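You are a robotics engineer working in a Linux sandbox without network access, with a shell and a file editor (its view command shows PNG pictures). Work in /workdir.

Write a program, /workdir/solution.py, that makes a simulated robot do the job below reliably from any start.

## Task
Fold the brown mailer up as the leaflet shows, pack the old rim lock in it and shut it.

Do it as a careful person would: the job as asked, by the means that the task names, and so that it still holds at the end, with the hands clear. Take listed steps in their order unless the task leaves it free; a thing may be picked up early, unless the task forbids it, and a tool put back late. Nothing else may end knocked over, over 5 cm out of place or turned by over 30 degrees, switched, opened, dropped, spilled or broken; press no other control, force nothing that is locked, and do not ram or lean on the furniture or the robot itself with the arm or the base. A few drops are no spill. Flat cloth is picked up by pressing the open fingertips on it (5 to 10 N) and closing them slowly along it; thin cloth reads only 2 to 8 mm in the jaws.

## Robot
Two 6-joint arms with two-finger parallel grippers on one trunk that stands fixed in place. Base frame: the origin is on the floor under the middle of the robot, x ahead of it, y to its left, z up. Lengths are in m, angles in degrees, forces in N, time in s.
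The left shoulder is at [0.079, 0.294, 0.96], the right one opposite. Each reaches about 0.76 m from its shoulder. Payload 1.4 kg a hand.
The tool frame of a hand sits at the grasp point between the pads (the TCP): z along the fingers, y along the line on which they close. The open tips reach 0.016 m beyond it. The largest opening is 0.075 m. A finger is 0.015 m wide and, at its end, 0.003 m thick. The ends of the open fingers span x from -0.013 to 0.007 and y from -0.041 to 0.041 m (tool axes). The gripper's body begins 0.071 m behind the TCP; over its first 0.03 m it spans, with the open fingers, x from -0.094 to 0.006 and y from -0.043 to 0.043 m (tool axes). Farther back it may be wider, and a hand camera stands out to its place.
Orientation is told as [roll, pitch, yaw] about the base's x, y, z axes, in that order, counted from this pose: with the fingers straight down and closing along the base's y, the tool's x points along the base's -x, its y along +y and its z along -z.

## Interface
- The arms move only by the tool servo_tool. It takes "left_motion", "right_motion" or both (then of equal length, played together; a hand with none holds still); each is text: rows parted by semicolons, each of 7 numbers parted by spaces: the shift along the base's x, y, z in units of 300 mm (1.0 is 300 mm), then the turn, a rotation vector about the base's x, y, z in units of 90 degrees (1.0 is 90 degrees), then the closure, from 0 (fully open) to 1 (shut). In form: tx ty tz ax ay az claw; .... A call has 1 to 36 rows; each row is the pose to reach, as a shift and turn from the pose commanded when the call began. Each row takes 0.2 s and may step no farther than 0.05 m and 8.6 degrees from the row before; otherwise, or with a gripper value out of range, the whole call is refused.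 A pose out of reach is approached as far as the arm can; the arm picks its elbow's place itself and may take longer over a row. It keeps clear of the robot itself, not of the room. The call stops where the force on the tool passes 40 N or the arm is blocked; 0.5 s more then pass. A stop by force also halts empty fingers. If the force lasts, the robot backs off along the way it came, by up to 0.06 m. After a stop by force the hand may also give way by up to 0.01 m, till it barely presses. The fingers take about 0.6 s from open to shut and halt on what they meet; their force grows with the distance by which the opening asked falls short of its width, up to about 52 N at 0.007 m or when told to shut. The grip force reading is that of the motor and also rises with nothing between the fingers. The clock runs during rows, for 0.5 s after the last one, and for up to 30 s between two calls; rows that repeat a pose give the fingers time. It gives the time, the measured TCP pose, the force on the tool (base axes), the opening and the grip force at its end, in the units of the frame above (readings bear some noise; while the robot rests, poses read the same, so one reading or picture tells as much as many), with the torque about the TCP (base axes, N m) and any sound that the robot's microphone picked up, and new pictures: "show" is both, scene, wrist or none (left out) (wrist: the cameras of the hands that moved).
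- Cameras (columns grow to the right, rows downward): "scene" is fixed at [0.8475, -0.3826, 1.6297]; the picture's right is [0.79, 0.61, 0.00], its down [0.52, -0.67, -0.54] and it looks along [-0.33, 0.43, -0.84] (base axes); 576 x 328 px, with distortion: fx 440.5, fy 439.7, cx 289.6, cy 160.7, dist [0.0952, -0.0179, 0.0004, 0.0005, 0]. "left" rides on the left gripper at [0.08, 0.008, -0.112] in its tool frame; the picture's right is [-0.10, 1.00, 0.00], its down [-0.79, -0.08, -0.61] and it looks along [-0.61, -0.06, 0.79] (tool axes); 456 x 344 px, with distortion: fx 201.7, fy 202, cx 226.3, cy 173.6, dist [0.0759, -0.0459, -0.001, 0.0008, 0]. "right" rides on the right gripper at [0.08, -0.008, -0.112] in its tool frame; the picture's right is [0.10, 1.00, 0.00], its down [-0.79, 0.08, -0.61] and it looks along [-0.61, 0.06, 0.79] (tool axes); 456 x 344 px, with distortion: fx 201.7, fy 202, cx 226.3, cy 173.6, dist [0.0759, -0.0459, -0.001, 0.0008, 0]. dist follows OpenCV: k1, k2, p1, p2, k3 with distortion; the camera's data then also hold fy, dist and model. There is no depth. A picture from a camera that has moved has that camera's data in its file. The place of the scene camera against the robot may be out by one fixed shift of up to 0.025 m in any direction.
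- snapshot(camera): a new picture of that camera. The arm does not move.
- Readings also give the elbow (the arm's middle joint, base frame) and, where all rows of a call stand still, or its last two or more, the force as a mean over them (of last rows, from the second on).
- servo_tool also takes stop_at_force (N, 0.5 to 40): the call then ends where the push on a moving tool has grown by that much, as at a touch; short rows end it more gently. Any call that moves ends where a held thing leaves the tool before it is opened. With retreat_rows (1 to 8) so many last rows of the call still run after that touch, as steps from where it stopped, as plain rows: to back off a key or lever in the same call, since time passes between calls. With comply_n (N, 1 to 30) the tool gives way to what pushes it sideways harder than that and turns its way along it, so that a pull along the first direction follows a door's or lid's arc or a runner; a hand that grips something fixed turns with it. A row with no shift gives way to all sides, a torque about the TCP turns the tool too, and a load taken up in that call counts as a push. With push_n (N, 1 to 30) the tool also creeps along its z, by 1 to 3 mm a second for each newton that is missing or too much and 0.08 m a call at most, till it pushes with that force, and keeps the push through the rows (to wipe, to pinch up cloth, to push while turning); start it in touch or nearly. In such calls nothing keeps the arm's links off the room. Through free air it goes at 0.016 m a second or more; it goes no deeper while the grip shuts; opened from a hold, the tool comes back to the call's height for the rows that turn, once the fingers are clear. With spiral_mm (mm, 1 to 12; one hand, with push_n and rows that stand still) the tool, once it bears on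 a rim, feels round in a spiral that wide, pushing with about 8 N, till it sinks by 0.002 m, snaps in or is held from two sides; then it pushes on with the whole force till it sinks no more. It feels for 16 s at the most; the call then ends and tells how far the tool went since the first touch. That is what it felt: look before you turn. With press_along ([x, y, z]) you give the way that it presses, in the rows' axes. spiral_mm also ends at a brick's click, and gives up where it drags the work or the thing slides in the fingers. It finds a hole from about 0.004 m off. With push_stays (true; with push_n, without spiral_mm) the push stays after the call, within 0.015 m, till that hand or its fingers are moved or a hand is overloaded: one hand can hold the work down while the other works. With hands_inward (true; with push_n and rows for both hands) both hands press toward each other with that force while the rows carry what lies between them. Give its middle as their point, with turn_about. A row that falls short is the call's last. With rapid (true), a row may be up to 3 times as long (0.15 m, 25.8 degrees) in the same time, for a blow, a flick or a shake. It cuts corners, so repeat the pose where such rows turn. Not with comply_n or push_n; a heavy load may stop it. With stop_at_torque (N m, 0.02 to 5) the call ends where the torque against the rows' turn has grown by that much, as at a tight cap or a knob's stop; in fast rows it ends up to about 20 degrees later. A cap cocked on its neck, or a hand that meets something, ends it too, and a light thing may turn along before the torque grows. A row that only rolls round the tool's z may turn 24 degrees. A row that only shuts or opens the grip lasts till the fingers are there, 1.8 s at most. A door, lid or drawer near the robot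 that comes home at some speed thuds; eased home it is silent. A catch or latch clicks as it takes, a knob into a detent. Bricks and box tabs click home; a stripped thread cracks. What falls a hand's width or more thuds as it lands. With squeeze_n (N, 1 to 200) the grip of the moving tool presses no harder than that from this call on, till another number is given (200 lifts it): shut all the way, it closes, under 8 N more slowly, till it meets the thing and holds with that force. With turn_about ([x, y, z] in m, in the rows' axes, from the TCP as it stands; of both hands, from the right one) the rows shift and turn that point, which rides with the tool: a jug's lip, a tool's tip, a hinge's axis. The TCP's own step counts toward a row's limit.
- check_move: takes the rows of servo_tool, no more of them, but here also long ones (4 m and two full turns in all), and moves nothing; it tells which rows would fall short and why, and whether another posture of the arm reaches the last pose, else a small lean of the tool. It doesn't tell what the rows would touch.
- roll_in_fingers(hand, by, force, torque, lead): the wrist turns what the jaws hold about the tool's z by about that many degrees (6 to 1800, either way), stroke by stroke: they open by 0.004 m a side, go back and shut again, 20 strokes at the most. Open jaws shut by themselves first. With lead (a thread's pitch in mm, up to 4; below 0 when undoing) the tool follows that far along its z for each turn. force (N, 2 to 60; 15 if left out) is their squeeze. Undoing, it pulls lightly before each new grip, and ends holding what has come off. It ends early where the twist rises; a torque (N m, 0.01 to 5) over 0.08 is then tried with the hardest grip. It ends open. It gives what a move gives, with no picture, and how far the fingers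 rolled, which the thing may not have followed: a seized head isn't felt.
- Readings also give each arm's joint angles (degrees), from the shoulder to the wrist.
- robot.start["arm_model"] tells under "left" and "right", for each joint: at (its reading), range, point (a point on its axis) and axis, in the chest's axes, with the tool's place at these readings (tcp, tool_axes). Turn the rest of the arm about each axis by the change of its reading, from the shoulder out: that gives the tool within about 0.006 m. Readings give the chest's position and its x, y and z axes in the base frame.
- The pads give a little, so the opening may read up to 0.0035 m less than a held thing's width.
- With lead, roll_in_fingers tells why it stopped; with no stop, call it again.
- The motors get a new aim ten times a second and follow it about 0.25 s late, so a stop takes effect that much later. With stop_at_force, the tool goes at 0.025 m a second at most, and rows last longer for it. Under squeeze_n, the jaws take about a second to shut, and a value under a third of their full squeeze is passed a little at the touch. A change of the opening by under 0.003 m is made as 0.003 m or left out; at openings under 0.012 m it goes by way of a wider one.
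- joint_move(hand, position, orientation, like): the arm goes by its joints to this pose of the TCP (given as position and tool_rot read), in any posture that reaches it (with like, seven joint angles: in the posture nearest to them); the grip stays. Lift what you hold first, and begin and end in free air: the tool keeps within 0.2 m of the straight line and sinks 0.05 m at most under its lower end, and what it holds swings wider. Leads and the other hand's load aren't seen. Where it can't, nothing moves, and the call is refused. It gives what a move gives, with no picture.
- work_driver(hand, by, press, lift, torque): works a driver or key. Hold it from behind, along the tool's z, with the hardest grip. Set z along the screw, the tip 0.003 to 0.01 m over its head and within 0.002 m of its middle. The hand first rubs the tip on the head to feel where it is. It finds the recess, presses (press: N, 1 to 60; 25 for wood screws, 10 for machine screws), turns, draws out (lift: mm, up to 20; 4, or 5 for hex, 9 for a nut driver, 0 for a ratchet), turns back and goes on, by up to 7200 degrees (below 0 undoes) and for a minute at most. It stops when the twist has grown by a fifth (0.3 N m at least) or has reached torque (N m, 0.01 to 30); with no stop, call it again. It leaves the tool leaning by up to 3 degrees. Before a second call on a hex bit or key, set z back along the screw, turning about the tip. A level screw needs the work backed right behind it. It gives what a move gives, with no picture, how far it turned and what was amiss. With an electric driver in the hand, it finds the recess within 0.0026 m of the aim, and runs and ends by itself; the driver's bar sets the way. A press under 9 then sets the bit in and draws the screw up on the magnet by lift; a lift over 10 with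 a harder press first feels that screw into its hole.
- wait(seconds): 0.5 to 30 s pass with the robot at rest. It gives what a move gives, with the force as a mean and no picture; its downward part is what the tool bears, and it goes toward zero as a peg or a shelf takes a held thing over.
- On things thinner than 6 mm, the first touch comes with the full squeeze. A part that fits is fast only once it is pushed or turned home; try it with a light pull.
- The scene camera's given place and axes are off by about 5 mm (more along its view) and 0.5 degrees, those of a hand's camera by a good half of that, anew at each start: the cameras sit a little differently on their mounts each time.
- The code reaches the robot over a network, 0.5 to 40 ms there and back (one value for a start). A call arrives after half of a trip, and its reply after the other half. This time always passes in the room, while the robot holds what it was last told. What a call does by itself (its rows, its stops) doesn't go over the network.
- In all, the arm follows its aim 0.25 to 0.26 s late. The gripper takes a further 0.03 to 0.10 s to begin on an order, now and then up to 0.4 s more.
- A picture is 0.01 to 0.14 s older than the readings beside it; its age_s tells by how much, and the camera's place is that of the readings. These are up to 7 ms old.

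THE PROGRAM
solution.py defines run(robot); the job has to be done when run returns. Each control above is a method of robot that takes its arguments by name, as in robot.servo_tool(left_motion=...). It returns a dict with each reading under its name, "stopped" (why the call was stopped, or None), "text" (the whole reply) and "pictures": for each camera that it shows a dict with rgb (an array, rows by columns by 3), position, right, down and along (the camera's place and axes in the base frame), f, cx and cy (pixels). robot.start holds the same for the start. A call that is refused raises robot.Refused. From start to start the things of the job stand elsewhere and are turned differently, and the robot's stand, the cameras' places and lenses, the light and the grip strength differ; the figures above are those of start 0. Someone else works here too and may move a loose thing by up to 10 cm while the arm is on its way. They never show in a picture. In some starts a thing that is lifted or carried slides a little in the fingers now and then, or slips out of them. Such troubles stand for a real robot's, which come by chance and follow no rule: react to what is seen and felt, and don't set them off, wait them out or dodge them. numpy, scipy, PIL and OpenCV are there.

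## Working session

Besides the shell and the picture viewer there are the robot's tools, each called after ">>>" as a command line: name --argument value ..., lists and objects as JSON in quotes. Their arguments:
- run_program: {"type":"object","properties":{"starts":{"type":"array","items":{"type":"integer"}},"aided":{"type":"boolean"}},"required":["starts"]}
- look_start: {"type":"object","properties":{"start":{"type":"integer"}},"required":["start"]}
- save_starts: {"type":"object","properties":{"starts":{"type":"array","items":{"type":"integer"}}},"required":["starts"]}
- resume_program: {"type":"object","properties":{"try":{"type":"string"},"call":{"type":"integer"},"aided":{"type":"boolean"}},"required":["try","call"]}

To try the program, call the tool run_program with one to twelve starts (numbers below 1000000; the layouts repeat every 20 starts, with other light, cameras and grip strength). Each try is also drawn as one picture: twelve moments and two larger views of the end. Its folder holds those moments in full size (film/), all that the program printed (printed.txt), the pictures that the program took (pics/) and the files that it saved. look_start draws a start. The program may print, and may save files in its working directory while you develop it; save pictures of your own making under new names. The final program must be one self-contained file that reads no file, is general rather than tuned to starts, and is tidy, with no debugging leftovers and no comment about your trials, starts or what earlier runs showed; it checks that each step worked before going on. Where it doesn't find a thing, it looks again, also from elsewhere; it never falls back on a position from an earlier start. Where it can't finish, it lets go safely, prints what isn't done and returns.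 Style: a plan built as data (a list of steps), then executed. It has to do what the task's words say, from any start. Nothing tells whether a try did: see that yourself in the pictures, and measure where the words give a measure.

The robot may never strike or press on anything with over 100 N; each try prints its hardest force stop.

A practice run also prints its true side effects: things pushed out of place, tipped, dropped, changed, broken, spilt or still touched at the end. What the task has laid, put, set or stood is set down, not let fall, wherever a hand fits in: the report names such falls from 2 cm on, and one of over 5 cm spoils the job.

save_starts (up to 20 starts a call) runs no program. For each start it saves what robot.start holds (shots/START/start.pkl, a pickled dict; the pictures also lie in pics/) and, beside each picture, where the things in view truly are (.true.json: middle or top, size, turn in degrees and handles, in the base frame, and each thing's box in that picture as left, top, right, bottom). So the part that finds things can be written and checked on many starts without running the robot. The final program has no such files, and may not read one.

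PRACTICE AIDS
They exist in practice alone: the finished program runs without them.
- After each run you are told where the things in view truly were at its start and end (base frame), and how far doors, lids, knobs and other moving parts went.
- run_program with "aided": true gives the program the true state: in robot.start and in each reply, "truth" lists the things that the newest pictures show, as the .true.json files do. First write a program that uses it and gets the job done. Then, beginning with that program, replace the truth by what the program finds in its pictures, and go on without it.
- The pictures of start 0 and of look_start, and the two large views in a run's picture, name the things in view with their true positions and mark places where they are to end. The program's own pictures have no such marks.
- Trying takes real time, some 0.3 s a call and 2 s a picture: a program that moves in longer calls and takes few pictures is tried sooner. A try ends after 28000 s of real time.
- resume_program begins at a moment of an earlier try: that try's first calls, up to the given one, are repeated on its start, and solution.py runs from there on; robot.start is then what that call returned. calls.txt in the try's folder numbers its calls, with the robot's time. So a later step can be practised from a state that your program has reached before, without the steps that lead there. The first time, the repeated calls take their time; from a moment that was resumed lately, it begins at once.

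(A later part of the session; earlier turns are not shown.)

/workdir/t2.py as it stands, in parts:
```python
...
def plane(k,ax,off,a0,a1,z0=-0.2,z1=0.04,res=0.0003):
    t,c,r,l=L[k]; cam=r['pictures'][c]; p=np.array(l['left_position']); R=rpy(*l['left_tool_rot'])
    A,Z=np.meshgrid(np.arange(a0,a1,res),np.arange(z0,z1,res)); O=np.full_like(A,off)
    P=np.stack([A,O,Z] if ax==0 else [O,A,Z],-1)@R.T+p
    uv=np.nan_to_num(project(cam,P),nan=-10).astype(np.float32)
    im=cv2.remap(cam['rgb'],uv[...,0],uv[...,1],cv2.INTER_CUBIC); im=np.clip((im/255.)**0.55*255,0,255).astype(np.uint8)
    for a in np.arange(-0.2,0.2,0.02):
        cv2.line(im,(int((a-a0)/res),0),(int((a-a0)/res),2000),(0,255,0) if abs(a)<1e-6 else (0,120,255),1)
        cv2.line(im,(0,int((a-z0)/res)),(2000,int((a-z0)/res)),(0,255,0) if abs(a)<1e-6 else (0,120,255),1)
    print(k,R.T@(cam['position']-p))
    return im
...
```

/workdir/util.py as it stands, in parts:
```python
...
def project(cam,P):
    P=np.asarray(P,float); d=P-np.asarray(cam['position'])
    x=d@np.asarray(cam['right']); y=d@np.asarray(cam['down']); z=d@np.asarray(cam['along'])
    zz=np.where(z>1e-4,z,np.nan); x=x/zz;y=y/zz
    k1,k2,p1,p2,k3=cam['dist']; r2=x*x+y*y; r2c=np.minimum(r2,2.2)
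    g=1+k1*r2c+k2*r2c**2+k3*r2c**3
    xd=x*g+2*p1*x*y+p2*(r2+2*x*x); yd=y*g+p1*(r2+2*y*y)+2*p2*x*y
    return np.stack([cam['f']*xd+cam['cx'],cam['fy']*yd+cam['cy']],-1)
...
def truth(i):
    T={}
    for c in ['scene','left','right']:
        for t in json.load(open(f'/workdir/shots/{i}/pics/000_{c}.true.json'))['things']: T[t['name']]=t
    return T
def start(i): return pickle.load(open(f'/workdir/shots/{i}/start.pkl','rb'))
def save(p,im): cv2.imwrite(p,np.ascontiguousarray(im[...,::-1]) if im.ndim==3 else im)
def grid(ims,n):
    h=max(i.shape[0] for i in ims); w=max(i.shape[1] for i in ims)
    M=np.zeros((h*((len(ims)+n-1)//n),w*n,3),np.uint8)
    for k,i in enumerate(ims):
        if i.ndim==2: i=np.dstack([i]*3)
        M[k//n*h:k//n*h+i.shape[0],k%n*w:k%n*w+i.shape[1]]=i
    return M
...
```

View /workdir/v/a.png

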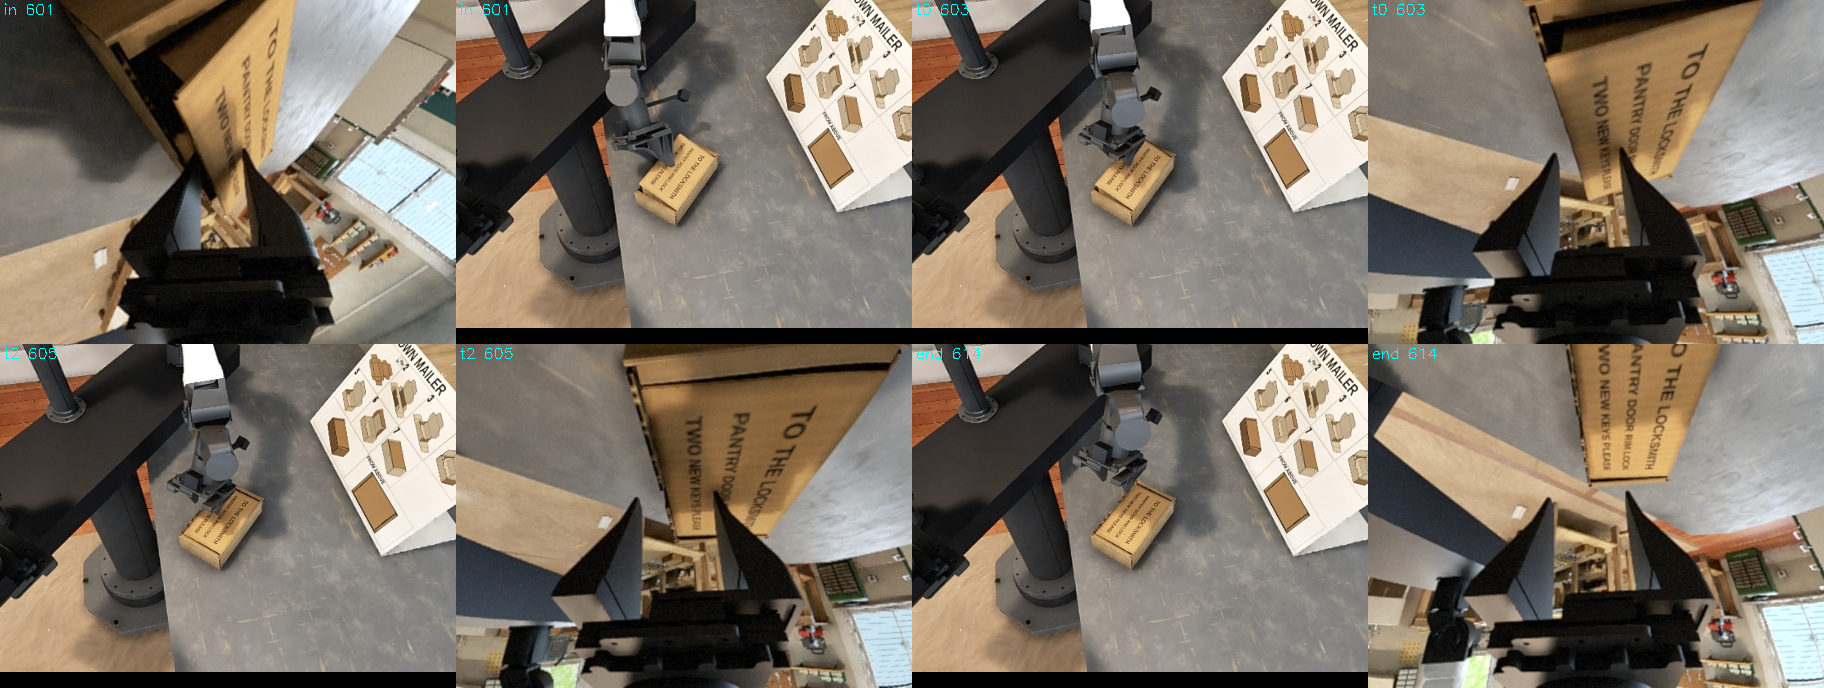

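```bash
cd /workdir; cat t3.py t4.py t10.py; grep -l "drag" dev/e*.py; grep -l "break_back" dev/e*.py; for f in dev/e13.py dev/e15.py dev/e16.py dev/e17.py dev/e19.py; do echo "## $f"; cat $f; done
```

```text
from util import *
from k import *
from scipy.ndimage import map_coordinates
half=[(0,-87),(5,-88.3),(8.7,-92),(10,-97),(85,-97),(106,-95.5),(131,-80),(131,-54),(131,-50.5),(136.4,-50.5),(136.4,-47),(143,-46.5),(190,-44.5),(190,-9),(190,9),(190,44.5),(143,46.5),(136.4,47),(136.4,50.5),(131,50.5),(131,54),(131,80),(106,95.5),(85,97),(79,99),(86,101.5),(96,110),(106,124),(116,142),(116,173),(79,186),(77,193),(73,193),(73,216),(70.3,226),(63,233.3),(53,236),(0,236)]
def samples(half,step=4):
    P=[];N=[];I=[]
    for k,(a,b) in enumerate(zip(half[:-1],half[1:])):
        a=np.array(a,float);b=np.array(b,float);l=np.linalg.norm(b-a)
        if l<6.5 and k>2 or k in (13,23): continue
        n=max(1,int(l/step)); t=(b-a)/l
        for s in (np.arange(n)+.5)/n:
            p=a+(b-a)*s; nn=np.array([t[1],-t[0]])
            for m in (1,-1): P.append(p*[m,1]);N.append(nn*[m,1]);I.append(k)
    for m in (1,-1):
        for v in (-7,-3.5,0,3.5,7):
            P+= [(m*79.3,v),(m*83.7,v)]; N+=[(m,0),(-m,0)]; I+=[100,101]
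        for s in (1,-1): P.append((m*81.5,s*10.3));N.append((0,-s));I.append(102)
    return np.array(P)/1000,np.array(N,float),np.array(I)
def cardness(rgb):
    f=rgb.astype(np.float32); return (f[...,0]-f[...,2])/(f[...,0]+f[...,2]+30), f.max(-1)
def setpose(cam,p,R): c=dict(cam); c['position']=p; c['right'],c['down'],c['along']=R.T; return c
def getpose(cam): return np.array(cam['position'],float),Rot.from_matrix(np.column_stack([cam['right'],cam['down'],cam['along']])).as_matrix()
def fit(cam,c,yaw,S,mask=None):
    P,N,I=S; A=Rz(np.radians(yaw)); p,R=getpose(cam)
    X=np.c_[P,np.zeros(len(P))]@A.T+[c[0],c[1],0.743]; Nw=np.c_[N,np.zeros(len(P))]@A.T
    near=((p-X)*Nw).sum(1)>0; X[near&(I<100),2]-=0.003; X[near&(I>=100),2]-=0.0015
    F,V=cardness(cam['rgb']); F=cv2.GaussianBlur(F,(0,0),0.7); H,W=F.shape
    bad=np.zeros_like(F) if mask is None else mask.astype(np.float32)
    def geo(p,R):
        cc=setpose(cam,p,R); u=project(cc,X); t=project(cc,X+np.cross([0,0,1],Nw)*1e-3)-u; n=np.c_[t[:,1],-t[:,0]]; n/=np.linalg.norm(n,axis=1)[:,None]
        n*=np.sign(((project(cc,X+Nw*1e-3)-u)*n).sum(1))[:,None]; return np.nan_to_num(u,nan=-999),np.nan_to_num(n)
    def at(im,u,cv=0): return map_coordinates(im,[u[...,1],u[...,0]],order=1,cval=cv)
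    u,n=geo(p,R); Fb=cv2.GaussianBlur(F,(0,0),1.5)
    D=np.array([(a,b) for a in range(-36,37,3) for b in range(-36,37,3)],float)
    U=u[None]+D[:,None]; sc=(np.clip(at(Fb,U-3*n)-at(Fb,U+3*n),-.1,.15)*(at(bad,U+3*n,1)<.1)*(at(bad,U-3*n,1)<.1)).sum(1); d=D[sc.argmax()]
    R=R@rv(np.degrees([d[1]/cam['f'],-d[0]/cam['f'],0]))
    for rng in (14,10,7,5,4,3,3,2.5,2.5):
        u,n=geo(p,R); s=np.arange(-rng,rng+.01,.5); U=u[:,None]+s[None,:,None]*n[:,None]
        G=at(F,U-n[:,None])-at(F,U+n[:,None]); okk=(at(bad,U,1).max(1)<.1)
        k=np.clip((G*(1-.5*(s/rng)**2)).argmax(1),1,len(s)-2); r=np.arange(len(k)); g0,g1,g2=G[r,k-1],G[r,k],G[r,k+1]
        e=s[k]+.5*np.clip(.5*(g0-g2)/np.minimum(g0-2*g1+g2,-1e-6),-1,1); okk&=g1>0.04
        J=np.zeros((len(X),6))
        for j in range(6):
            dd=np.zeros(6);dd[j]=1e-5
            J[:,j]=np.nan_to_num(((project(setpose(cam,p+dd[:3],Rot.from_rotvec(dd[3:]).as_matrix()@R),X)-u)*n).sum(1))/1e-5
        x=np.zeros(6); sg=max(rng/5,.5)
        for it in range(6):
            w=okk/(1+((e-J@x)/sg)**2); Hh=J.T@(J*w[:,None]); x=np.linalg.solve(Hh+np.diag([1e3]*3+[1e2]*3),J.T@(w*e))
        p=p+x[:3];R=Rot.from_rotvec(x[3:]).as_matrix()@R
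    res=e-J@x; pxmm=np.abs(((project(setpose(cam,p,R),X+Nw*1e-3)-geo(p,R)[0])*n).sum(1))
    return p,R,Hh,res,okk,pxmm,geo(p,R)[0]
if __name__=='__main__':
    L=[x for x in pickle.load(open('runs/003_start3/log.pkl','rb')) if x[0]=='cal']; c,yaw=pickle.load(open('poses.pkl','rb'))[3]
    S=samples(half); out=[]; ims=[]; E=[]
    masks={}
    for h in SIDE:
        for cl in (0,1):
            st=np.array([cardness(r['pictures'][h]['rgb'])[1] for t,cc,r,l in L if cc==h and (l[h+'_width']<0.01)==cl]); 
            m=(np.percentile(st,60,axis=0)<62).astype(np.uint8); masks[h,cl]=cv2.dilate(cv2.morphologyEx(m,cv2.MORPH_CLOSE,np.ones((15,15))),np.ones((5,5)))
    for t,h,r,l in L:
        cam=r['pictures'][h]; p,R,Hh,res,okk,pxmm,u=fit(cam,c,yaw,S,masks[h,l[h+'_width']<0.01]); p0,Rc=getpose(cam)
        tp=np.array(l[h+'_position']); tt=p+R@Rc.T@(tp-p0)
        print(h[0],np.round(joints(l,h)).astype(int),okk.sum(),'%.2f'%np.median(abs(res[okk])),'tcp',np.round((tt-tp)*1000,1),'rot',np.round(np.degrees(Rot.from_matrix(R@Rc.T).as_rotvec()),1))
        out.append((h,l,cam,p,R,Hh)); E.append(np.where(okk&(pxmm>.6),res/pxmm,np.nan))
        im=cam['rgb'].copy()
        for a,o in zip(u,okk):
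            if abs(a).max()<999: cv2.circle(im,(int(round(a[0])),int(round(a[1]))),0,(0,255,0) if o else (255,0,0))
        ims.append(im)
    save('v/a.png',grid(ims[::5],4)); pickle.dump(out,open('cal3.pkl','wb')); E=np.array(E)
    print([(k,half[k] if k<100 else '',round(float(np.nanmedian(E[:,S[2]==k])),1)) for k in np.unique(S[2])])
from t3 import *
out=pickle.load(open('cal3.pkl','rb')); c,yaw=pickle.load(open('poses.pkl','rb'))[3]
acc=0;ws=0
res=0.00022
for h,l,cam,p,R,Hh in out:
    cc=setpose(cam,p,R); im=boxtop(cc,c,yaw,-0.2,0.2,-0.105,0.245,res).astype(np.float32)
    U,V=np.meshgrid(np.arange(-0.2,0.2,res),np.arange(0.245,-0.105,-res)); a=np.radians(yaw)
    d=np.sqrt((c[0]+U*np.cos(a)-V*np.sin(a)-p[0])**2+(c[1]+U*np.sin(a)+V*np.cos(a)-p[1])**2+(p[2]-.743)**2)
    m=cv2.erode((cv2.blur(im.max(-1),(25,25))>62).astype(np.uint8),np.ones((41,41))); w=m*((p[2]-.743)/d**2)**8
    acc=acc+im*w[...,None]; ws=ws+w
M=acc/(ws[...,None]+1e-9)
im=np.clip(M*1.2,0,255).astype(np.uint8); f=lambda u,v:(int((u/1000+0.2)/res),int((0.245-v/1000)/res))
for a,b in zip(half[:-1],half[1:]): cv2.line(im,f(*a),f(*b),(0,255,0),1)
for u in range(-200,200,10): cv2.line(im,f(u,-105),f(u,-103 if u%50 else -100),(255,255,0))
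for v in range(-100,240,10): cv2.line(im,f(-200,v),f(-198 if v%50 else -195,v),(255,255,0))
save('v/a.png',im)
from scipy.optimize import least_squares
for h in SIDE:
  D=[o for o in out if o[0]==h]
  for mode in ('off','off+cam','off+cam+grav','off+cam+grav+hand','off+cam+grav+play','off+cam+grav+base','off+cam+gain','off+cam+grav+gain'):
    def resid(x,show=False):
        o=[];E=[]
        for _,l,cam,p,R,Hh in D:
            tp=np.array(l[h+'_position']);tR=rpy(*l[h+'_tool_rot']); q=joints(l,h); p0,Rc=getpose(cam)
            P,RR,pts,ax=chain(h,q)
            ms=[(1,(pts[1]+pts[2])/2,1.2),(2,(pts[2]+pts[3])/2,1.0),(3,pts[4],.45),(4,pts[4]+RR[:,2]*.02,.4),(5,pts[4]+RR[:,2]*.08,.5)]
            tau=np.array([sum(np.cross(x_-pts[j],[0,0,-9.8*m])@ax[j] for k,x_,m in ms if k>=j) for j in range(6)])
            dq=x[:6].copy()
            if 'grav' in mode: dq+=x[12:18]*tau
            if 'play' in mode: dq+=x[18:24]*np.tanh(tau/.05)
            if 'gain' in mode: dq+=x[24:30]*(q-np.array([35,40,80,50,90,40]))/57
            P2,R2=fk(h,q+dq); dR=R2@RR.T
            pp=P2-P+tp+dR@(p0-tp); Rp=dR@Rc
            if 'cam' in mode: pp=pp+R2@x[6:9]/1000; Rp=rv(R2@x[9:12])@Rp
            if 'base' in mode: pp=pp+x[18:21]/1000
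            e=np.r_[p-pp,Rot.from_matrix(R@Rp.T).as_rotvec()]
            C=np.linalg.inv(Hh)*4+np.diag([3e-4**2]*3+[1e-3**2]*3)
            o.append(np.linalg.cholesky(np.linalg.inv(C)).T@e)
            E.append(np.r_[(e[:3]+np.cross(e[3:],tp-p0))*1000,np.degrees(e[3:])])
        if show: return np.array(E)
        return np.r_[np.concatenate(o),x/np.r_[[3]*6,[4]*3,[1]*3,[3]*18]]
    s=least_squares(resid,np.zeros(30),loss='soft_l1'); E=resid(s.x,True)
    print(h,mode,'cost %.0f'%s.cost,'rms',np.round(E.std(0),2),'\n    ',np.round(s.x[np.abs(s.x)>1e-5],2).tolist())
from t3 import *
out=pickle.load(open('cal3.pkl','rb')); res=0.0012; st=[]
for h,l,cam,p,R,Hh in out:
    im=top(setpose(cam,p,R),0.1,0.85,-0.4,0.5,res,0.74).astype(np.float32); im[im.max(-1)<45]=np.nan; st.append(im)
im=np.nan_to_num(np.nanmedian(np.array(st),0)); im=np.clip(im*1.3,0,255).astype(np.uint8)
f=lambda x,y:(int((0.5-y)/res),int((0.85-x)/res))
for x in np.arange(0.1,0.85,0.1):
    for y in np.arange(-0.4,0.5,0.1): cv2.circle(im,f(x,y),2,(0,255,0),-1); cv2.putText(im,'%.0f,%.0f'%(x*10,y*10),f(x,y),0,0.35,(0,255,0))
save('v/a.png',im)
dev/e8.py
## dev/e13.py
def pinch(g,h,u,angle,sways=(0,15,-15,30,-30)):
    c,s=cs(angle)
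    def make(flip,sway):
        a=Way((u,-49.5-16*c,1.5+16*s),blade(90,90-angle,flip,sway),gap=36); return [a.by(0,-70*c,70*s),a]
    L=g.best(h,make,(1,-1),sways); g.to({h:L},step=20); g.do({h:L[1].but(gap=0)},squeeze_n=25,dwell=3); g.say('pinch',h); return L[1].but(gap=0)
def back(g,h='left'):
    o=OTHER[h]; U=50
    def make(flip,sway):
        R=blade(270,45,flip,sway); L=[Way((U,256,70),R),Way((U,250,6),R),Way((U,216,6),R)]
        for a in (15,30,45):
            c,s=cs(a); L.append(Way((U,49.5+185*c-16,185*s-18),R,(0,-s,c)))
        for a,r in ((62,160),(80,140),(98,105),(114,75),(128,52),(138,43)):
            c,s=cs(a); f=200/r; L.append(Way((U,49.5+r*c+4*s,r*s-4*c+1.5),R,(0,-f*s,f*c)))
        L.append(Way((U,17,30),R,(0,-6,-15)))
        return L
    L=g.best(h,make,(1,-1),(0,15,-15,30,-30))
    a=pinch(g,o,35,80); g.do({o:a.about((0,-49.5,1.5),(22,0,0)).by(0,0,2)}); g.say('tilt',o); g.out(g.T['tuck flap']['centre'])
    g.to({h:L[:3]},step=20); g.say('under',h); g.snap('scene','under')
    g.do({o:[a.about((0,-49.5,1.5),(10,0,0))]}); b=a.but(gap=30); g.do({o:b.about((0,-49.5,1.5),(10,0,0))},dwell=2,squeeze_n=200); g.do({o:b.by(0,-15,75)}); g.say('free')
    H=g.best(o,lambda flip,sway:[Way((58,-22,3),blade(180,48,flip,sway),(0,0,-16))],(1,-1),(22,))[0]
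    g.to({o:[H.slack().by(0,0,85),H.slack().by(0,0,22)]}); g.do({o:[H.slack(),H]},step=8); g.say('hold',o,h); g.mark('m3')
    for a in L[3:]:
        g.do({h:a,o:H.but(push=H.push-a.push*[.6,.6,0])},step=15); g.say('b',h)
    g.snap('scene','flat')
    g.do({h:[L[-3].slack().by(0,6,6),Way((U,60,62),a.axes),Way((U,110,80),a.axes),Way((U,130,200),a.axes)],o:H},step=20); g.say('rest',h); g.up(o)
def run(robot):
    g=Dev(robot,'/workdir/runs/032_start3/m2.pkl')
    try:
        back(g); g.park(*SIDE); g.snap('scene'); g.mark('m4')
    except Trouble as e: g.out(e)
    finally: g.dump()
## dev/e15.py
def run(robot):
    g=Dev(robot,'/workdir/runs/036_start3/m2.pkl'); g.setup()
    try:
        h,L,H=g.station(back_wall(30),press(30,-18,18,90,(35,)),WHOLE,75); o=OTHER[h]
        g.hold(o,H); g.enter(h,L[0]); g.do({h:L[1]}); g.stroke(h,L[2:-4],None)
        for t in (0.5,4,10,30):
            g.wait(t); g.say('b%d'%t,h); g.stroke(h,L[-4:-1],None); g.say('rest'); g.wait(5); g.say('rest')
            if t<30: g.stroke(h,L[-3:-5:-1]+L[-6:-4],None)
        g.stroke(h,L[-1:],None); g.do({o:[H[2],H[0]]}); g.leave(h); g.leave(o); g.say('free'); g.wait(30); g.say('free'); g.mark('m3')
    except Trouble as e: g.out(e)
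    finally: g.dump()
## dev/e16.py
def run(robot):
    g=Dev(robot,'/workdir/runs/038_start3/f1.pkl'); g.setup()
    E=lambda side,end:(ear(side,end),pinch((-35*side,-60*side),6))
    S=lambda side:(side_wall(side),pinch((-35*side,-55*side),10))
    try:
        g.fold('b',back_wall(30),press(30,-18,18,90,(35,)),WHOLE)
        Q=((1,FRONT),(1,BACK),(-1,FRONT),(-1,BACK))
        for k,q in enumerate(Q): g.fold('e%d'%k,*E(*q),WALLED,ahead=[E(*x) for x in Q[k+1:]]+[S(-1),S(1)])
        g.only=('wall',)
        g.fold('s1',*S(-1),WALLED,lift=True,ahead=[S(1)])
        g.fold('s2',*S(1),WALLED,lift=True)
    except Trouble as e: g.out(e,g.last['text'][:300])
    finally: g.dump()
## dev/e17.py
def run(robot):
    g=Dev(robot,'/workdir/runs/042_start3/e3.pkl'); g.setup(); g.only=('wall',)
    S=lambda side:(side_wall(side),pinch((-35*side,-55*side),10))
    try:
        m,h,L,H=g.pick(*S(-1)); o=OTHER[h]; g.hold(o,H); g.do({o:H[3].slack().about((0,BACK,0),(-22,0,0))})
        g.enter(h,L[0]); g.do({h:L[1:3]},step=20); g.do({o:[H[3].slack().about((0,BACK,0),(-5,0,0)),H[3]]},step=8)
        g.stroke(h,L[3:-3],None,share=0); g.say('over',h); g.mark('over'); a=L[-3].but(stay=0).by(3,0,3)
        g.do({h:a.but(push=(0,0,-3))},dwell=8); g.say('shut',h)
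        for f in (10,18,26,33): g.do({h:a.but(push=(0,0,-f))},dwell=15); g.say('down%d'%f,h)
        g.snap(h); g.do({h:a.but(gap=30)},dwell=3,squeeze_n=200); g.say('open',h)
    except Trouble as e: g.out(e,g.last['text'][:300]); g.say('stop',h)
    finally: g.dump()
## dev/e19.py
def run(robot):
    g=Dev(robot,'/workdir/runs/045_start3/over.pkl'); g.setup(); g.only=('right',); h='right'; o='left'; g.check=lambda r:0
    b=side_wall(1)[0].ways[-3].slack().by(0,0,0)
    try:
        g.do({h:b.but(gap=32).by(-12,0,12)}); b=b.by(0,0,12)
        g.do({h:b},dwell=8,squeeze_n=25); g.say('sq25',h); d=b.but(push=(0,0,-20))
        g.do({h:d},dwell=5); g.say('down',h)
        for n in (18,13,9,6): g.do({h:d},dwell=8,squeeze_n=n); g.say('sq%d g%.0f'%(n,g.last[h+'_grip_force']),h)
        g.do({h:b.but(gap=30)},dwell=5,squeeze_n=200); g.say('open',h)
        g.mark('latched')
        t=b.but(at=(85,0,51)); g.do({h:[b.but(gap=30).by(0,0,45),t.by(0,0,15)]},dwell=5); g.do({h:t},step=5); g.say('top',h)
        for f in (4,8,13,18): g.do({h:t.but(push=(0,0,-f))},dwell=8); g.say('press%d'%f,h)
        g.snap(h); g.do({h:t.by(0,0,25)},dwell=5); g.say('off',h)
    except Trouble as e: g.out(e,g.last['text'][:100])
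    finally: g.dump()
```

```bash
cd /workdir; cat dev/e8.py dev/e14.py dev/e20.py; cat runs/038_start3/out.txt | head -40; python t4.py | grep -A1 -E "off\+cam |off\+cam\+grav |off\+cam\+grav\+gain|off\+cam\+grav\+play"; python - <<'E'
from util import *
ims=[]
for i in range(20):
    im=start(i)['pictures']['scene']['rgb'].copy(); im=cv2.resize(im,None,fx=.8,fy=.8,interpolation=cv2.INTER_AREA); cv2.putText(im,str(i),(3,20),0,.7,(0,255,255),2); ims.append(im)
save('v/a.png',grid(ims,4))
E
```

```text
def run(robot):
    g=Rig(robot); g.B=g.box(); P,O,F=g.P,g.O,g.F
    try:
        Rl=O(170,30,-50); Rr=O(205,45,115); U=35
        g.go(left=(P(0,5,100),Rl),right=(P(U,-160,100),Rr),claw={'left':1,'right':1})
        g.go(left=[(P(0,5,15),Rl),(P(0,5,5),Rl),(P(0,5,5),Rl,F(0,0,-4))],v=0.015); g.say('press',['left'])
        g.go(left=[(P(0,-62,5),Rl,F(0,-2,-4))],v=0.008); g.say('drag',['left'])
        g.snap('right','a'); g.B=g.box(); p=g.tip('left')[0]
        g.go(left=[(p,Rl,F(0,0,-18))],right=(P(U,-112,-22),Rr)); g.say('hold')
        def at(a,r=32):
            c,s=np.cos(np.radians(a)),np.sin(np.radians(a)); return P(U,-49.5-r*c-3*s,r*s-3*c+1.5)
        def edge(a,d=22):
            c,s=np.cos(np.radians(a)),np.sin(np.radians(a)); return P(U,-49.5-47.5*c+d*0.53+1,47.5*s-d*0.85)
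        way=lambda a: edge(a) if a<=50 else at(a)
        g.go(right=(edge(-5),Rr),v=0.01); g.say('under',['right']); g.mark('m1')
        f=np.zeros(3); a0=0
        for top in (20,50,90,130):
            for a in list(range(a0,top+1,10)):
                for k in range(2):
                    g.go(right=(way(a),Rr,f),v=0.01); e=way(a)-g.tip('right')[0]; f=f+np.clip(e*150,-2,2)
                    if np.linalg.norm(e)<0.004: break
                g.say('up%d'%a,['right'])
            g.snap('right','a'); f=np.zeros(3); a0=max(0,top-70)
            g.go(right=[(way(a),Rr) for a in range(top,a0-11,-10)],v=0.01,hold=3); g.say('  back',['right'])
        for i in range(2): g.go(right=(way(a0-10),Rr),hold=20); g.say('  wait',['right'])
        g.mark('m3')
    finally: g.dump()
def under(u,flip,sway):
    R=blade(90,45,flip,sway); return R,[Way((u,-118,60),R),Way((u,-114,-18),R),Way((u,-88,-20),R)]
def prebend(u):
    O=[]
    for flip,sway in itertools.product(FLIPS,(10,25,-10,-25,35,-35,45)):
        R,L=under(u,flip,sway); up=lift_edge(u,BACK,146.5,(10,20,31,42),R)
        O.append(Option(L+up+[a.slack().by(0,-3,0) for a in up[2::-1]]+[L[0].but(at=(u,-118,15)),L[0]],abs(sway-10)/20))
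    return O
def front(u):
    O=[]
    for flip,sway in itertools.product(FLIPS,(10,25,-10,-25,35,-35,45)):
        R,L=under(u,flip,sway); L[1]=L[1].by(0,0,0); P=push_round(u,FRONT,[(a,35) for a in (60,80,100,120,140,160)],R)
        O.append(Option(L+lift_edge(u,FRONT,47.5,(10,25,40),R)+P+[Way((u,-15,8),R,(0,0,-9))]+[P[k].slack().by(*unit(P[k].push)*-8) for k in (-1,-3,-5)]+[Way((u,-100,70),R)],abs(sway-10)/20))
    return O
def run(robot):
    g=Dev(robot,'/workdir/runs/031_start3/m1.pkl'); g.setup()
    try:
        m,h,L,H=g.pick(prebend(40),press(30,64,8,270,(20,0,40))); o=OTHER[h]
        g.hold(o,H); g.enter(h,L[0]); g.do({h:L[1:3]}); g.stroke(h,L[3:],None); g.do({o:[H[2],H[0]]}); g.say('free'); g.snap('scene'); g.see()
        m,h,L,H=g.pick(front(40),press(30,16,20,270,(20,0,40))); o=OTHER[h]
        g.hold(o,H); g.enter(h,L[0],60); g.do({h:L[1:3]}); g.stroke(h,L[3:-4],None,step=10); g.say('f',h); g.stroke(h,L[-4:],None); g.do({o:[H[2],H[0]]}); g.leave(h); g.leave(o); g.say('free'); g.snap('scene'); g.mark('m2')
        h,L,H=g.station(back_wall(30),press(30,-18,18,90,(40,)),WHOLE,80); o=OTHER[h]
        g.hold(o,H); g.enter(h,L[0]); g.do({h:L[1]}); g.stroke(h,L[2:],'b'); g.do({o:[H[2],H[0]]}); g.leave(h); g.leave(o); g.say('free'); g.snap('scene'); g.mark('m3')
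    except Trouble as e: g.out(e)
    finally: g.dump()
def run(robot):
    g=Dev(robot,'/workdir/runs/038_start3/f1.pkl'); g.setup(); g.only=('back','lid')
    try:
        h,L,H=g.station(back_wall(30),press(30,-18,18,90,(35,)),WHOLE,0); o=OTHER[h]
        g.hold(o,H); g.enter(h,L[0]); g.do({h:L[1]},step=20); k=max(i for i,a in enumerate(L) if a.stay>1)
        g.stroke(h,L[2:k],None); g.mark('near'); a=L[k]
        for f in (14,14,19,23):
            g.stroke(h,[a.but(push=(0,-.4*f,-f),stay=5)],'p%d'%f); g.wait(10); g.say('  +10s',h)
            g.stroke(h,L[k+1:k+4],None); g.say('  free'); g.stroke(h,L[k-3:k],None)
    except Trouble as e: g.out(e,g.last['text'][:100])
    finally: g.dump()
plan right [23. 25.  1.  5.  3.] [  0.347  -0.077 -43.   ]
pre held box(-1 17 33) 0/42 |r(40 -51 81) e(0 -1 1) F(-1 2 0) w0 |l(27 66 3) e(-3 2 0) F(0 -1 -9) w0 bw=42 fw=5 rfe=9 row=1
pre free box(-1 3 -1) 0/0 fw=1 rfe=1 row=1
MARK pre call 22
plan right [23. 25.  1.  5.  3.] [  0.348  -0.074 -43.   ]
f1 held box(0 1 -1) 1/0 |r(42 -38 31) e(2 1 -4) F(0 3 -1) w0 |l(27 15 1) e(-3 -1 -2) F(0 -2 -19) w0 bw=15 fw=119 rfe=1
f1 free box(1 4 13) 1/15 fw=64 rfe=1
MARK f1 call 34
plan left [-25. -21.   0.   7.   2.] [  0.351  -0.072 -42.   ]
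plan carry right 8 [ 0.426 -0.047  3.   ]
carried box(-17 31 0) -11/1 |r(37 -57 15) e(2 -1 -1) F(0 1 -1) w0 bw=15 fw=64 rfe=1
plan left [-26. -23.   0.   7.   0.] [ 0.407 -0.008 -6.   ]
REACH no station
left off+cam cost 107 rms [1.5  1.94 0.98 0.54 0.38 0.3 ] 
     [-0.15, -0.07, 0.31, 0.34, 1.18, -2.29, 2.87, 2.54, 1.95, -0.2, -0.15, -0.11]
left off+cam+grav cost 78 rms [1.48 1.65 0.86 0.51 0.29 0.29] 
     [-0.01, 0.71, -1.05, 0.65, 1.34, -2.21, 2.87, 3.55, 1.87, -0.05, -0.18, -0.16, -0.04, 0.15, 0.53, -0.26]
--
left off+cam+grav+play cost 77 rms [1.49 1.68 0.87 0.51 0.29 0.29] 
     [-0.0, 0.4, -0.49, 0.51, 1.35, -2.2, 2.8, 3.48, 1.38, -0.06, -0.16, -0.17, -0.05, 0.16, 0.35, -0.22, 0.4, -0.49, 0.07, -0.04]
--
left off+cam+grav+gain cost 56 rms [1.19 1.64 0.72 0.5  0.25 0.28] 
     [-0.01, -2.57, -1.49, 1.56, 1.19, -2.19, 2.52, 4.05, 2.5, 0.09, -0.43, -0.17, 0.36, 0.02, 0.64, -0.29, -0.96, -1.63, 0.61, 0.2, -0.52, 0.22]
--
right off+cam cost 134 rms [1.66 1.6  1.71 0.35 0.39 0.33] 
     [0.45, -0.09, 0.5, -0.48, 1.61, -2.25, -0.8, 0.09, -0.64, -0.25, -0.24, -0.2]
right off+cam+grav cost 116 rms [1.42 1.62 1.75 0.3  0.29 0.31] 
     [0.46, -0.41, -0.41, -0.43, 1.47, -2.4, -0.74, -0.74, 0.61, -0.24, -0.39, -0.06, 0.04, 0.13, 0.61, -0.23]
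--
right off+cam+grav+play cost 113 rms [1.47 1.66 1.8  0.29 0.29 0.31] 
     [0.47, -0.18, -0.24, -0.52, 1.5, -2.37, -0.98, -0.76, 0.63, -0.22, -0.35, -0.07, 0.02, 0.17, 0.37, -0.87, -0.18, -0.24, 0.14, 0.11]
--
right off+cam+grav+gain cost 97 rms [1.2  1.54 1.54 0.32 0.33 0.23] 
     [0.41, -4.0, 0.37, 0.25, 1.3, -2.44, -0.52, -0.9, -0.92, -0.37, -0.72, -0.05, 0.5, -0.25, 0.64, 0.1, -1.02, -2.63, 0.26, 0.08, -0.16, 0.3]
```

View /workdir/v/a.png

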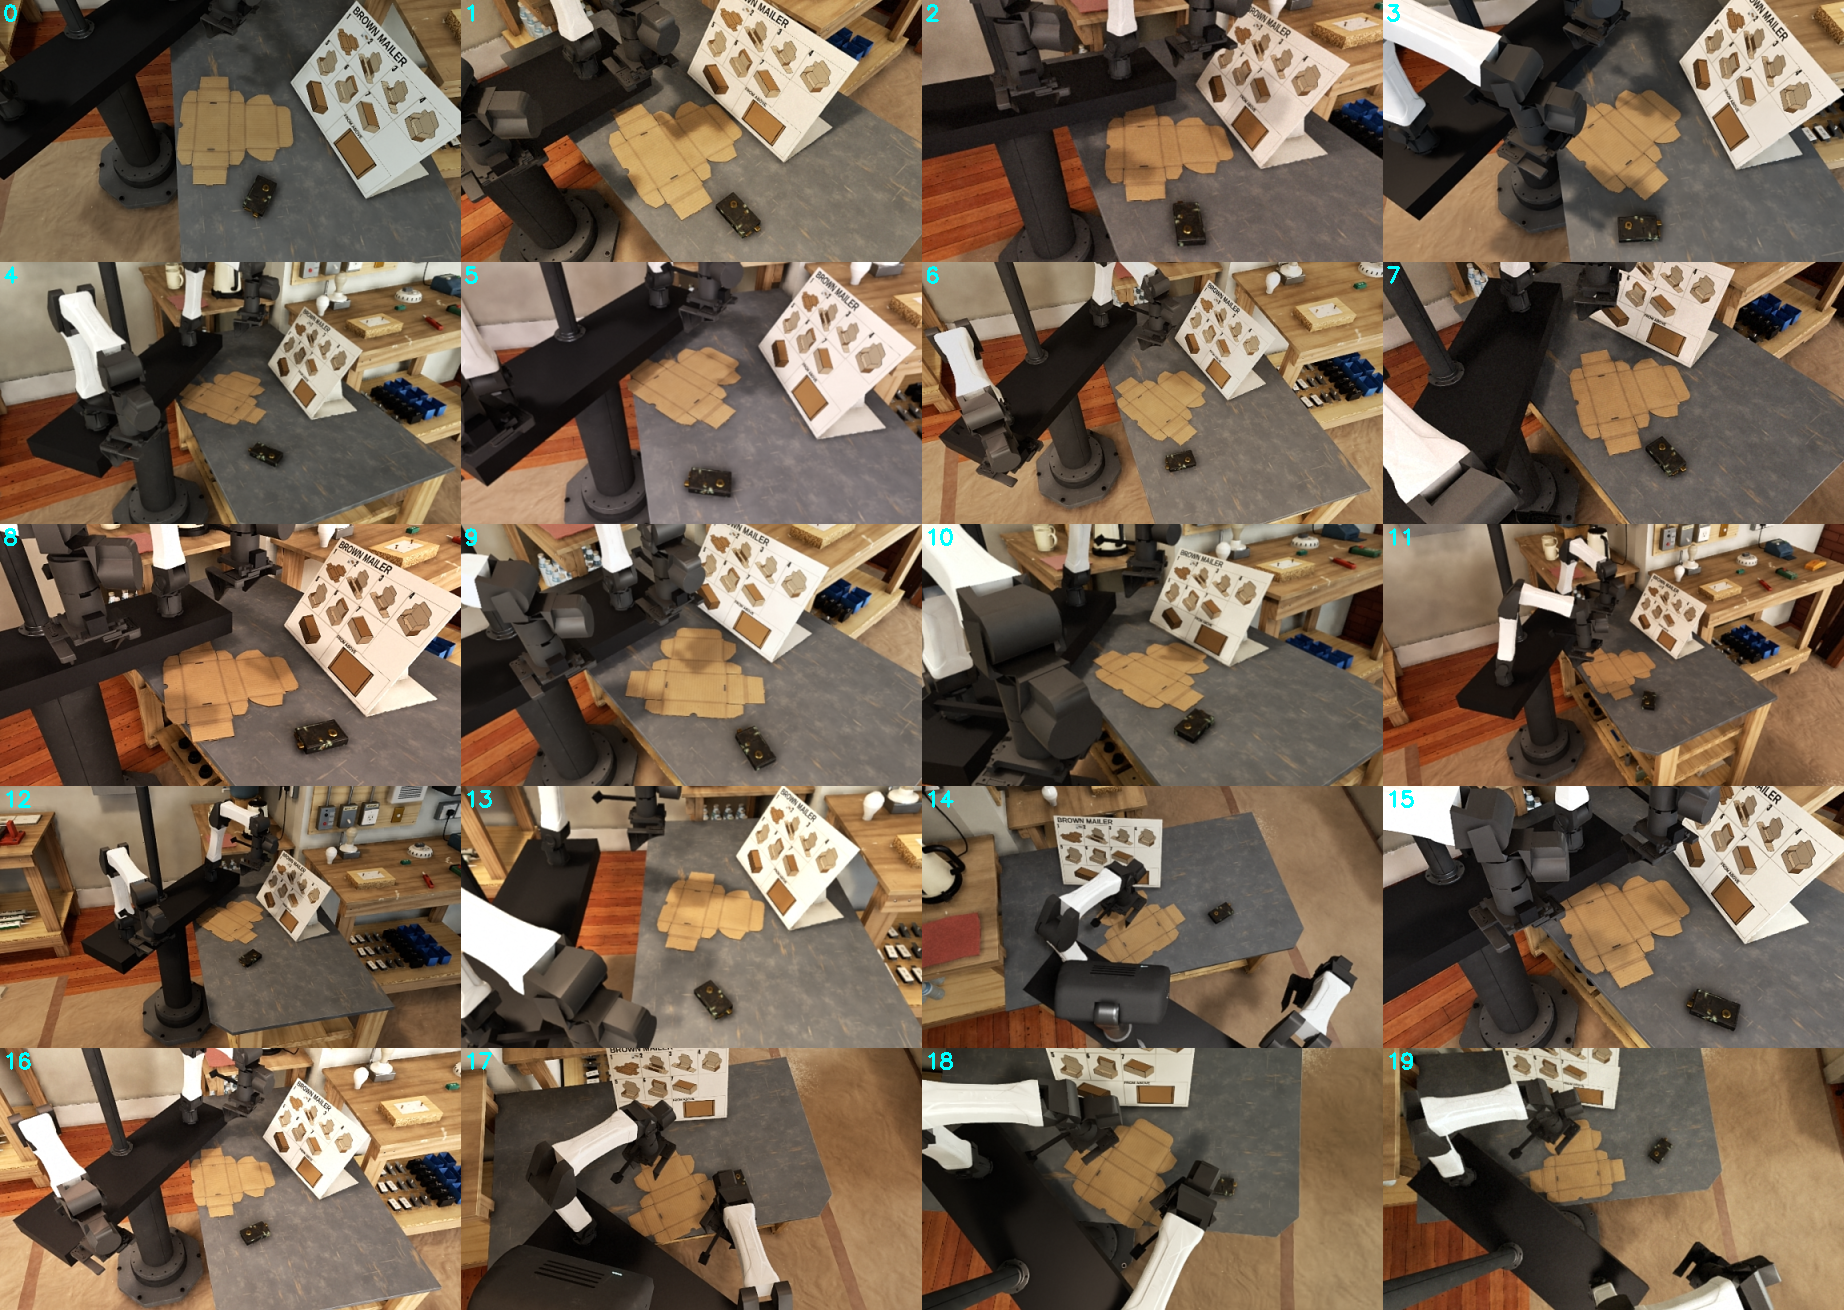

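```bash
cd /workdir; python - <<'E'
from util import *
P=pickle.load(open('poses.pkl','rb'))
def Rz(a): a=np.radians(a); return np.array([[np.cos(a),-np.sin(a),0],[np.sin(a),np.cos(a),0],[0,0,1]])
for i in range(20):
    T=truth(i); st=start(i); o='%2d '%i
    m=T['brown mailer']; l=T['old rim lock']; f=T.get('mailer leaflet')
    for c in ('scene','left','right'):
        cam=st['pictures'][c]; im=cam['rgb'].astype(float)
        def col(t,pts):
            uv=project(cam,np.array(pts)/1000@Rz(t['yaw']).T+t['centre']); uv=uv[np.isfinite(uv).all(1)]; uv=uv[(uv>=0).all(1)&(uv[:,0]<im.shape[1]-1)&(uv[:,1]<im.shape[0]-1)].astype(int)
            if len(uv)<5: return '      -    '
            p=im[uv[:,1],uv[:,0]]; return '%5.2f/%3.0f  '%(np.median((p[:,0]-p[:,2])/(p[:,0]+p[:,2]+30)),np.median(p.max(1)))
        G=lambda a,b,z=0:[(x,y,z) for x in np.linspace(-a,a,9) for y in np.linspace(-b,b,9)]
        ring=[(90*np.cos(a),70*np.sin(a),-10) for a in np.arange(0,6.28,.2)]
        if c=='scene': o+=col(m,G(60,40))+col(l,ring)+col(l,G(35,15,10))+'| '
        else: o+=col(m,G(60,40))+col(l,ring)+'| '
    print(o,f and (f['centre'][:2],f['yaw']))
print(start(0)['pictures']['left'].keys())
E
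```

```text
 0  0.27/148   0.01/ 85   0.11/ 31  |  0.32/188   0.14/ 19  |  0.35/200   0.12/ 32  |  None
 1  0.30/204   0.10/141   0.21/ 52  |  0.30/213   0.07/156  |  0.30/234   0.11/ 56  |  None
 2  0.35/182   0.09/105   0.21/ 36  |  0.36/201   0.09/131  |  0.32/179   0.12/ 19  |  ([0.258, 0.642], -6.0)
 3  0.31/190   0.04/104   0.15/ 47  |  0.29/173   0.07/ 18  |  0.30/180   0.01/115  |  None
 4  0.33/154   0.04/ 86   0.18/ 24  |  0.33/152   0.04/118  |       -     0.08/ 94  |  None
 5  0.28/197   0.04/136   0.14/ 53  |  0.30/187   0.04/125  |       -     0.08/117  |  None
 6  0.30/191   0.10/128   0.23/ 45  |  0.34/193   0.11/130  |  0.32/201   0.16/ 42  |  None
 7  0.34/174   0.07/102   0.17/ 34  |  0.37/162   0.12/106  |  0.30/181   0.03/ 54  |  ([0.474, 0.394], -31.0)
 8  0.36/210   0.10/125   0.23/ 44  |  0.33/150   0.05/120  |  0.36/195   0.11/ 62  |  None
 9  0.30/202   0.08/121   0.18/ 45  |  0.33/193   0.08/135  |  0.31/205   0.14/ 23  |  None
10  0.32/188   0.08/106   0.20/ 35  |  0.32/177   0.15/ 40  |       -     0.10/108  |  None
11  0.38/176   0.11/ 94   0.22/ 27  |  0.35/182   0.16/ 22  |  0.38/175   0.10/106  |  None
12  0.37/180   0.11/100   0.25/ 33  |  0.36/204   0.12/130  |       -     0.10/ 87  |  ([0.506, 0.391], -33.0)
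13  0.35/198   0.09/147   0.20/ 59  |  0.34/199   0.08/128  |       -     0.15/ 36  |  None
14  0.29/168   0.01/ 95   0.11/ 36  |  0.28/181   0.09/ 12  |       -     0.07/ 69  |  None
15  0.32/187   0.05/106   0.14/ 36  |  0.33/155   0.05/121  |  0.34/176   0.11/ 16  |  None
16  0.31/230   0.10/140   0.19/ 52  |  0.31/193   0.06/140  |       -     0.08/138  |  None
17  0.37/164   0.10/ 98   0.17/ 52  |  0.34/231   0.12/ 92  |  0.36/180   0.08/120  |  None
18  0.34/162   0.06/ 94   0.13/ 45  |  0.36/139   0.07/ 82  |  0.35/181   0.06/105  |  None
19  0.33/170   0.06/106   0.15/ 40  |  0.36/177   0.14/ 28  |  0.36/165   0.11/ 58  |  None
dict_keys(['position', 'right', 'down', 'along', 'f', 'cx', 'cy', 'fy', 'dist', 'model', 'age_s', 'rgb'])
```

```bash
cd /workdir; python - <<'E'
from util import *
ims=[]
for i in (0,1,4,8,9,13,14,17):
    for c in ('left','right'):
        im=start(i)['pictures'][c]['rgb'].copy(); cv2.putText(im,'%d %s'%(i,c),(3,20),0,.7,(0,255,255),2); ims.append(im)
save('v/a.png',grid(ims,4))
for i in range(20): s=start(i); print(i,np.round(s['left_position'],2),np.round(s['left_tool_rot']),np.round(s['right_position'],2),np.round(s['right_tool_rot']),np.round(s['pictures']['scene']['position'],2),round(s['pictures']['scene']['f']))
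E
```

```text
0 [0.34 0.19 0.95] [-0.  0.  0.] [ 0.26 -0.46  1.02] [-1.  0. -0.] [ 0.85 -0.38  1.63] 440
1 [0.26 0.33 0.98] [-0.  0. -0.] [0.27 0.02 0.95] [ 0. -0.  0.] [0.79 0.04 1.54] 440
2 [0.27 0.41 0.98] [1. 0. 0.] [0.27 0.05 0.95] [-0. -0.  0.] [0.92 0.03 1.37] 436
3 [0.26 0.09 1.  ] [-0. -0. -0.] [ 0.33 -0.21  0.95] [ 0. -0. -0.] [ 0.69 -0.43  1.57] 418
4 [0.33 0.22 1.  ] [-0.  0. -0.] [ 0.28 -0.44  0.95] [-1.  0. -0.] [ 0.75 -0.94  1.57] 440
5 [0.31 0.13 0.95] [ 0. -0. -0.] [ 0.27 -0.45  1.01] [-1.  0.  0.] [ 0.74 -0.56  1.45] 439
6 [0.34 0.19 0.95] [-0.  0.  0.] [ 0.27 -0.45  1.  ] [-1.  0. -0.] [ 0.83 -0.69  1.84] 440
7 [0.29 0.17 0.98] [ 0. -0. -0.] [ 0.27 -0.45  0.97] [-1.  0. -0.] [ 0.46 -0.57  1.56] 440
8 [0.26 0.36 0.98] [ 0.  0. -0.] [0.27 0.04 0.95] [0. 0. 0.] [ 0.84 -0.06  1.33] 440
9 [0.26 0.3  0.95] [ 0.  0. -0.] [0.27 0.01 0.95] [-0.  1.  0.] [ 0.8  -0.08  1.53] 432
10 [0.31 0.12 1.  ] [-1. -0. -0.] [ 0.33 -0.52  0.95] [-1. -0. -0.] [ 0.57 -0.79  1.35] 440
11 [0.31 0.12 0.98] [-1. -0. -0.] [ 0.34 -0.19  0.95] [0. 0. 0.] [ 0.79 -1.23  1.87] 440
12 [0.32 0.24 1.02] [ 0. -0.  0.] [ 0.3  -0.4   0.98] [-1.  0. -0.] [ 1.09 -1.04  1.84] 440
13 [0.33 0.22 0.98] [-1. -0.  0.] [ 0.29 -0.43  0.95] [-0.  0. -0.] [ 0.48 -0.66  1.53] 433
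14 [0.28 0.28 0.95] [ 0. -0.  0.] [ 0.31 -0.37  0.95] [-1.  1.  0.] [-0.08 -0.1   2.1 ] 440
15 [0.28 0.35 0.95] [ 0. -0. -0.] [0.27 0.02 0.95] [-0. -0.  0.] [ 0.71 -0.11  1.48] 440
16 [0.31 0.24 1.03] [-1. -0. -0.] [ 0.3  -0.39  0.95] [-1.  0. -0.] [ 0.88 -0.63  1.8 ] 440
17 [0.31 0.24 0.97] [-0.  0. -0.] [ 0.27 -0.05  0.95] [ 0. -0.  0.] [ 0.05 -0.13  1.96] 440
18 [0.31 0.13 0.95] [ 0. -0.  0.] [ 0.36 -0.16  0.95] [0. 0. 0.] [ 0.33 -0.14  1.7 ] 365
19 [0.32 0.1  0.98] [-1. -0. -0.] [ 0.25 -0.48  1.02] [-0.  0.  0.] [ 0.26 -0.2   1.8 ] 323
```

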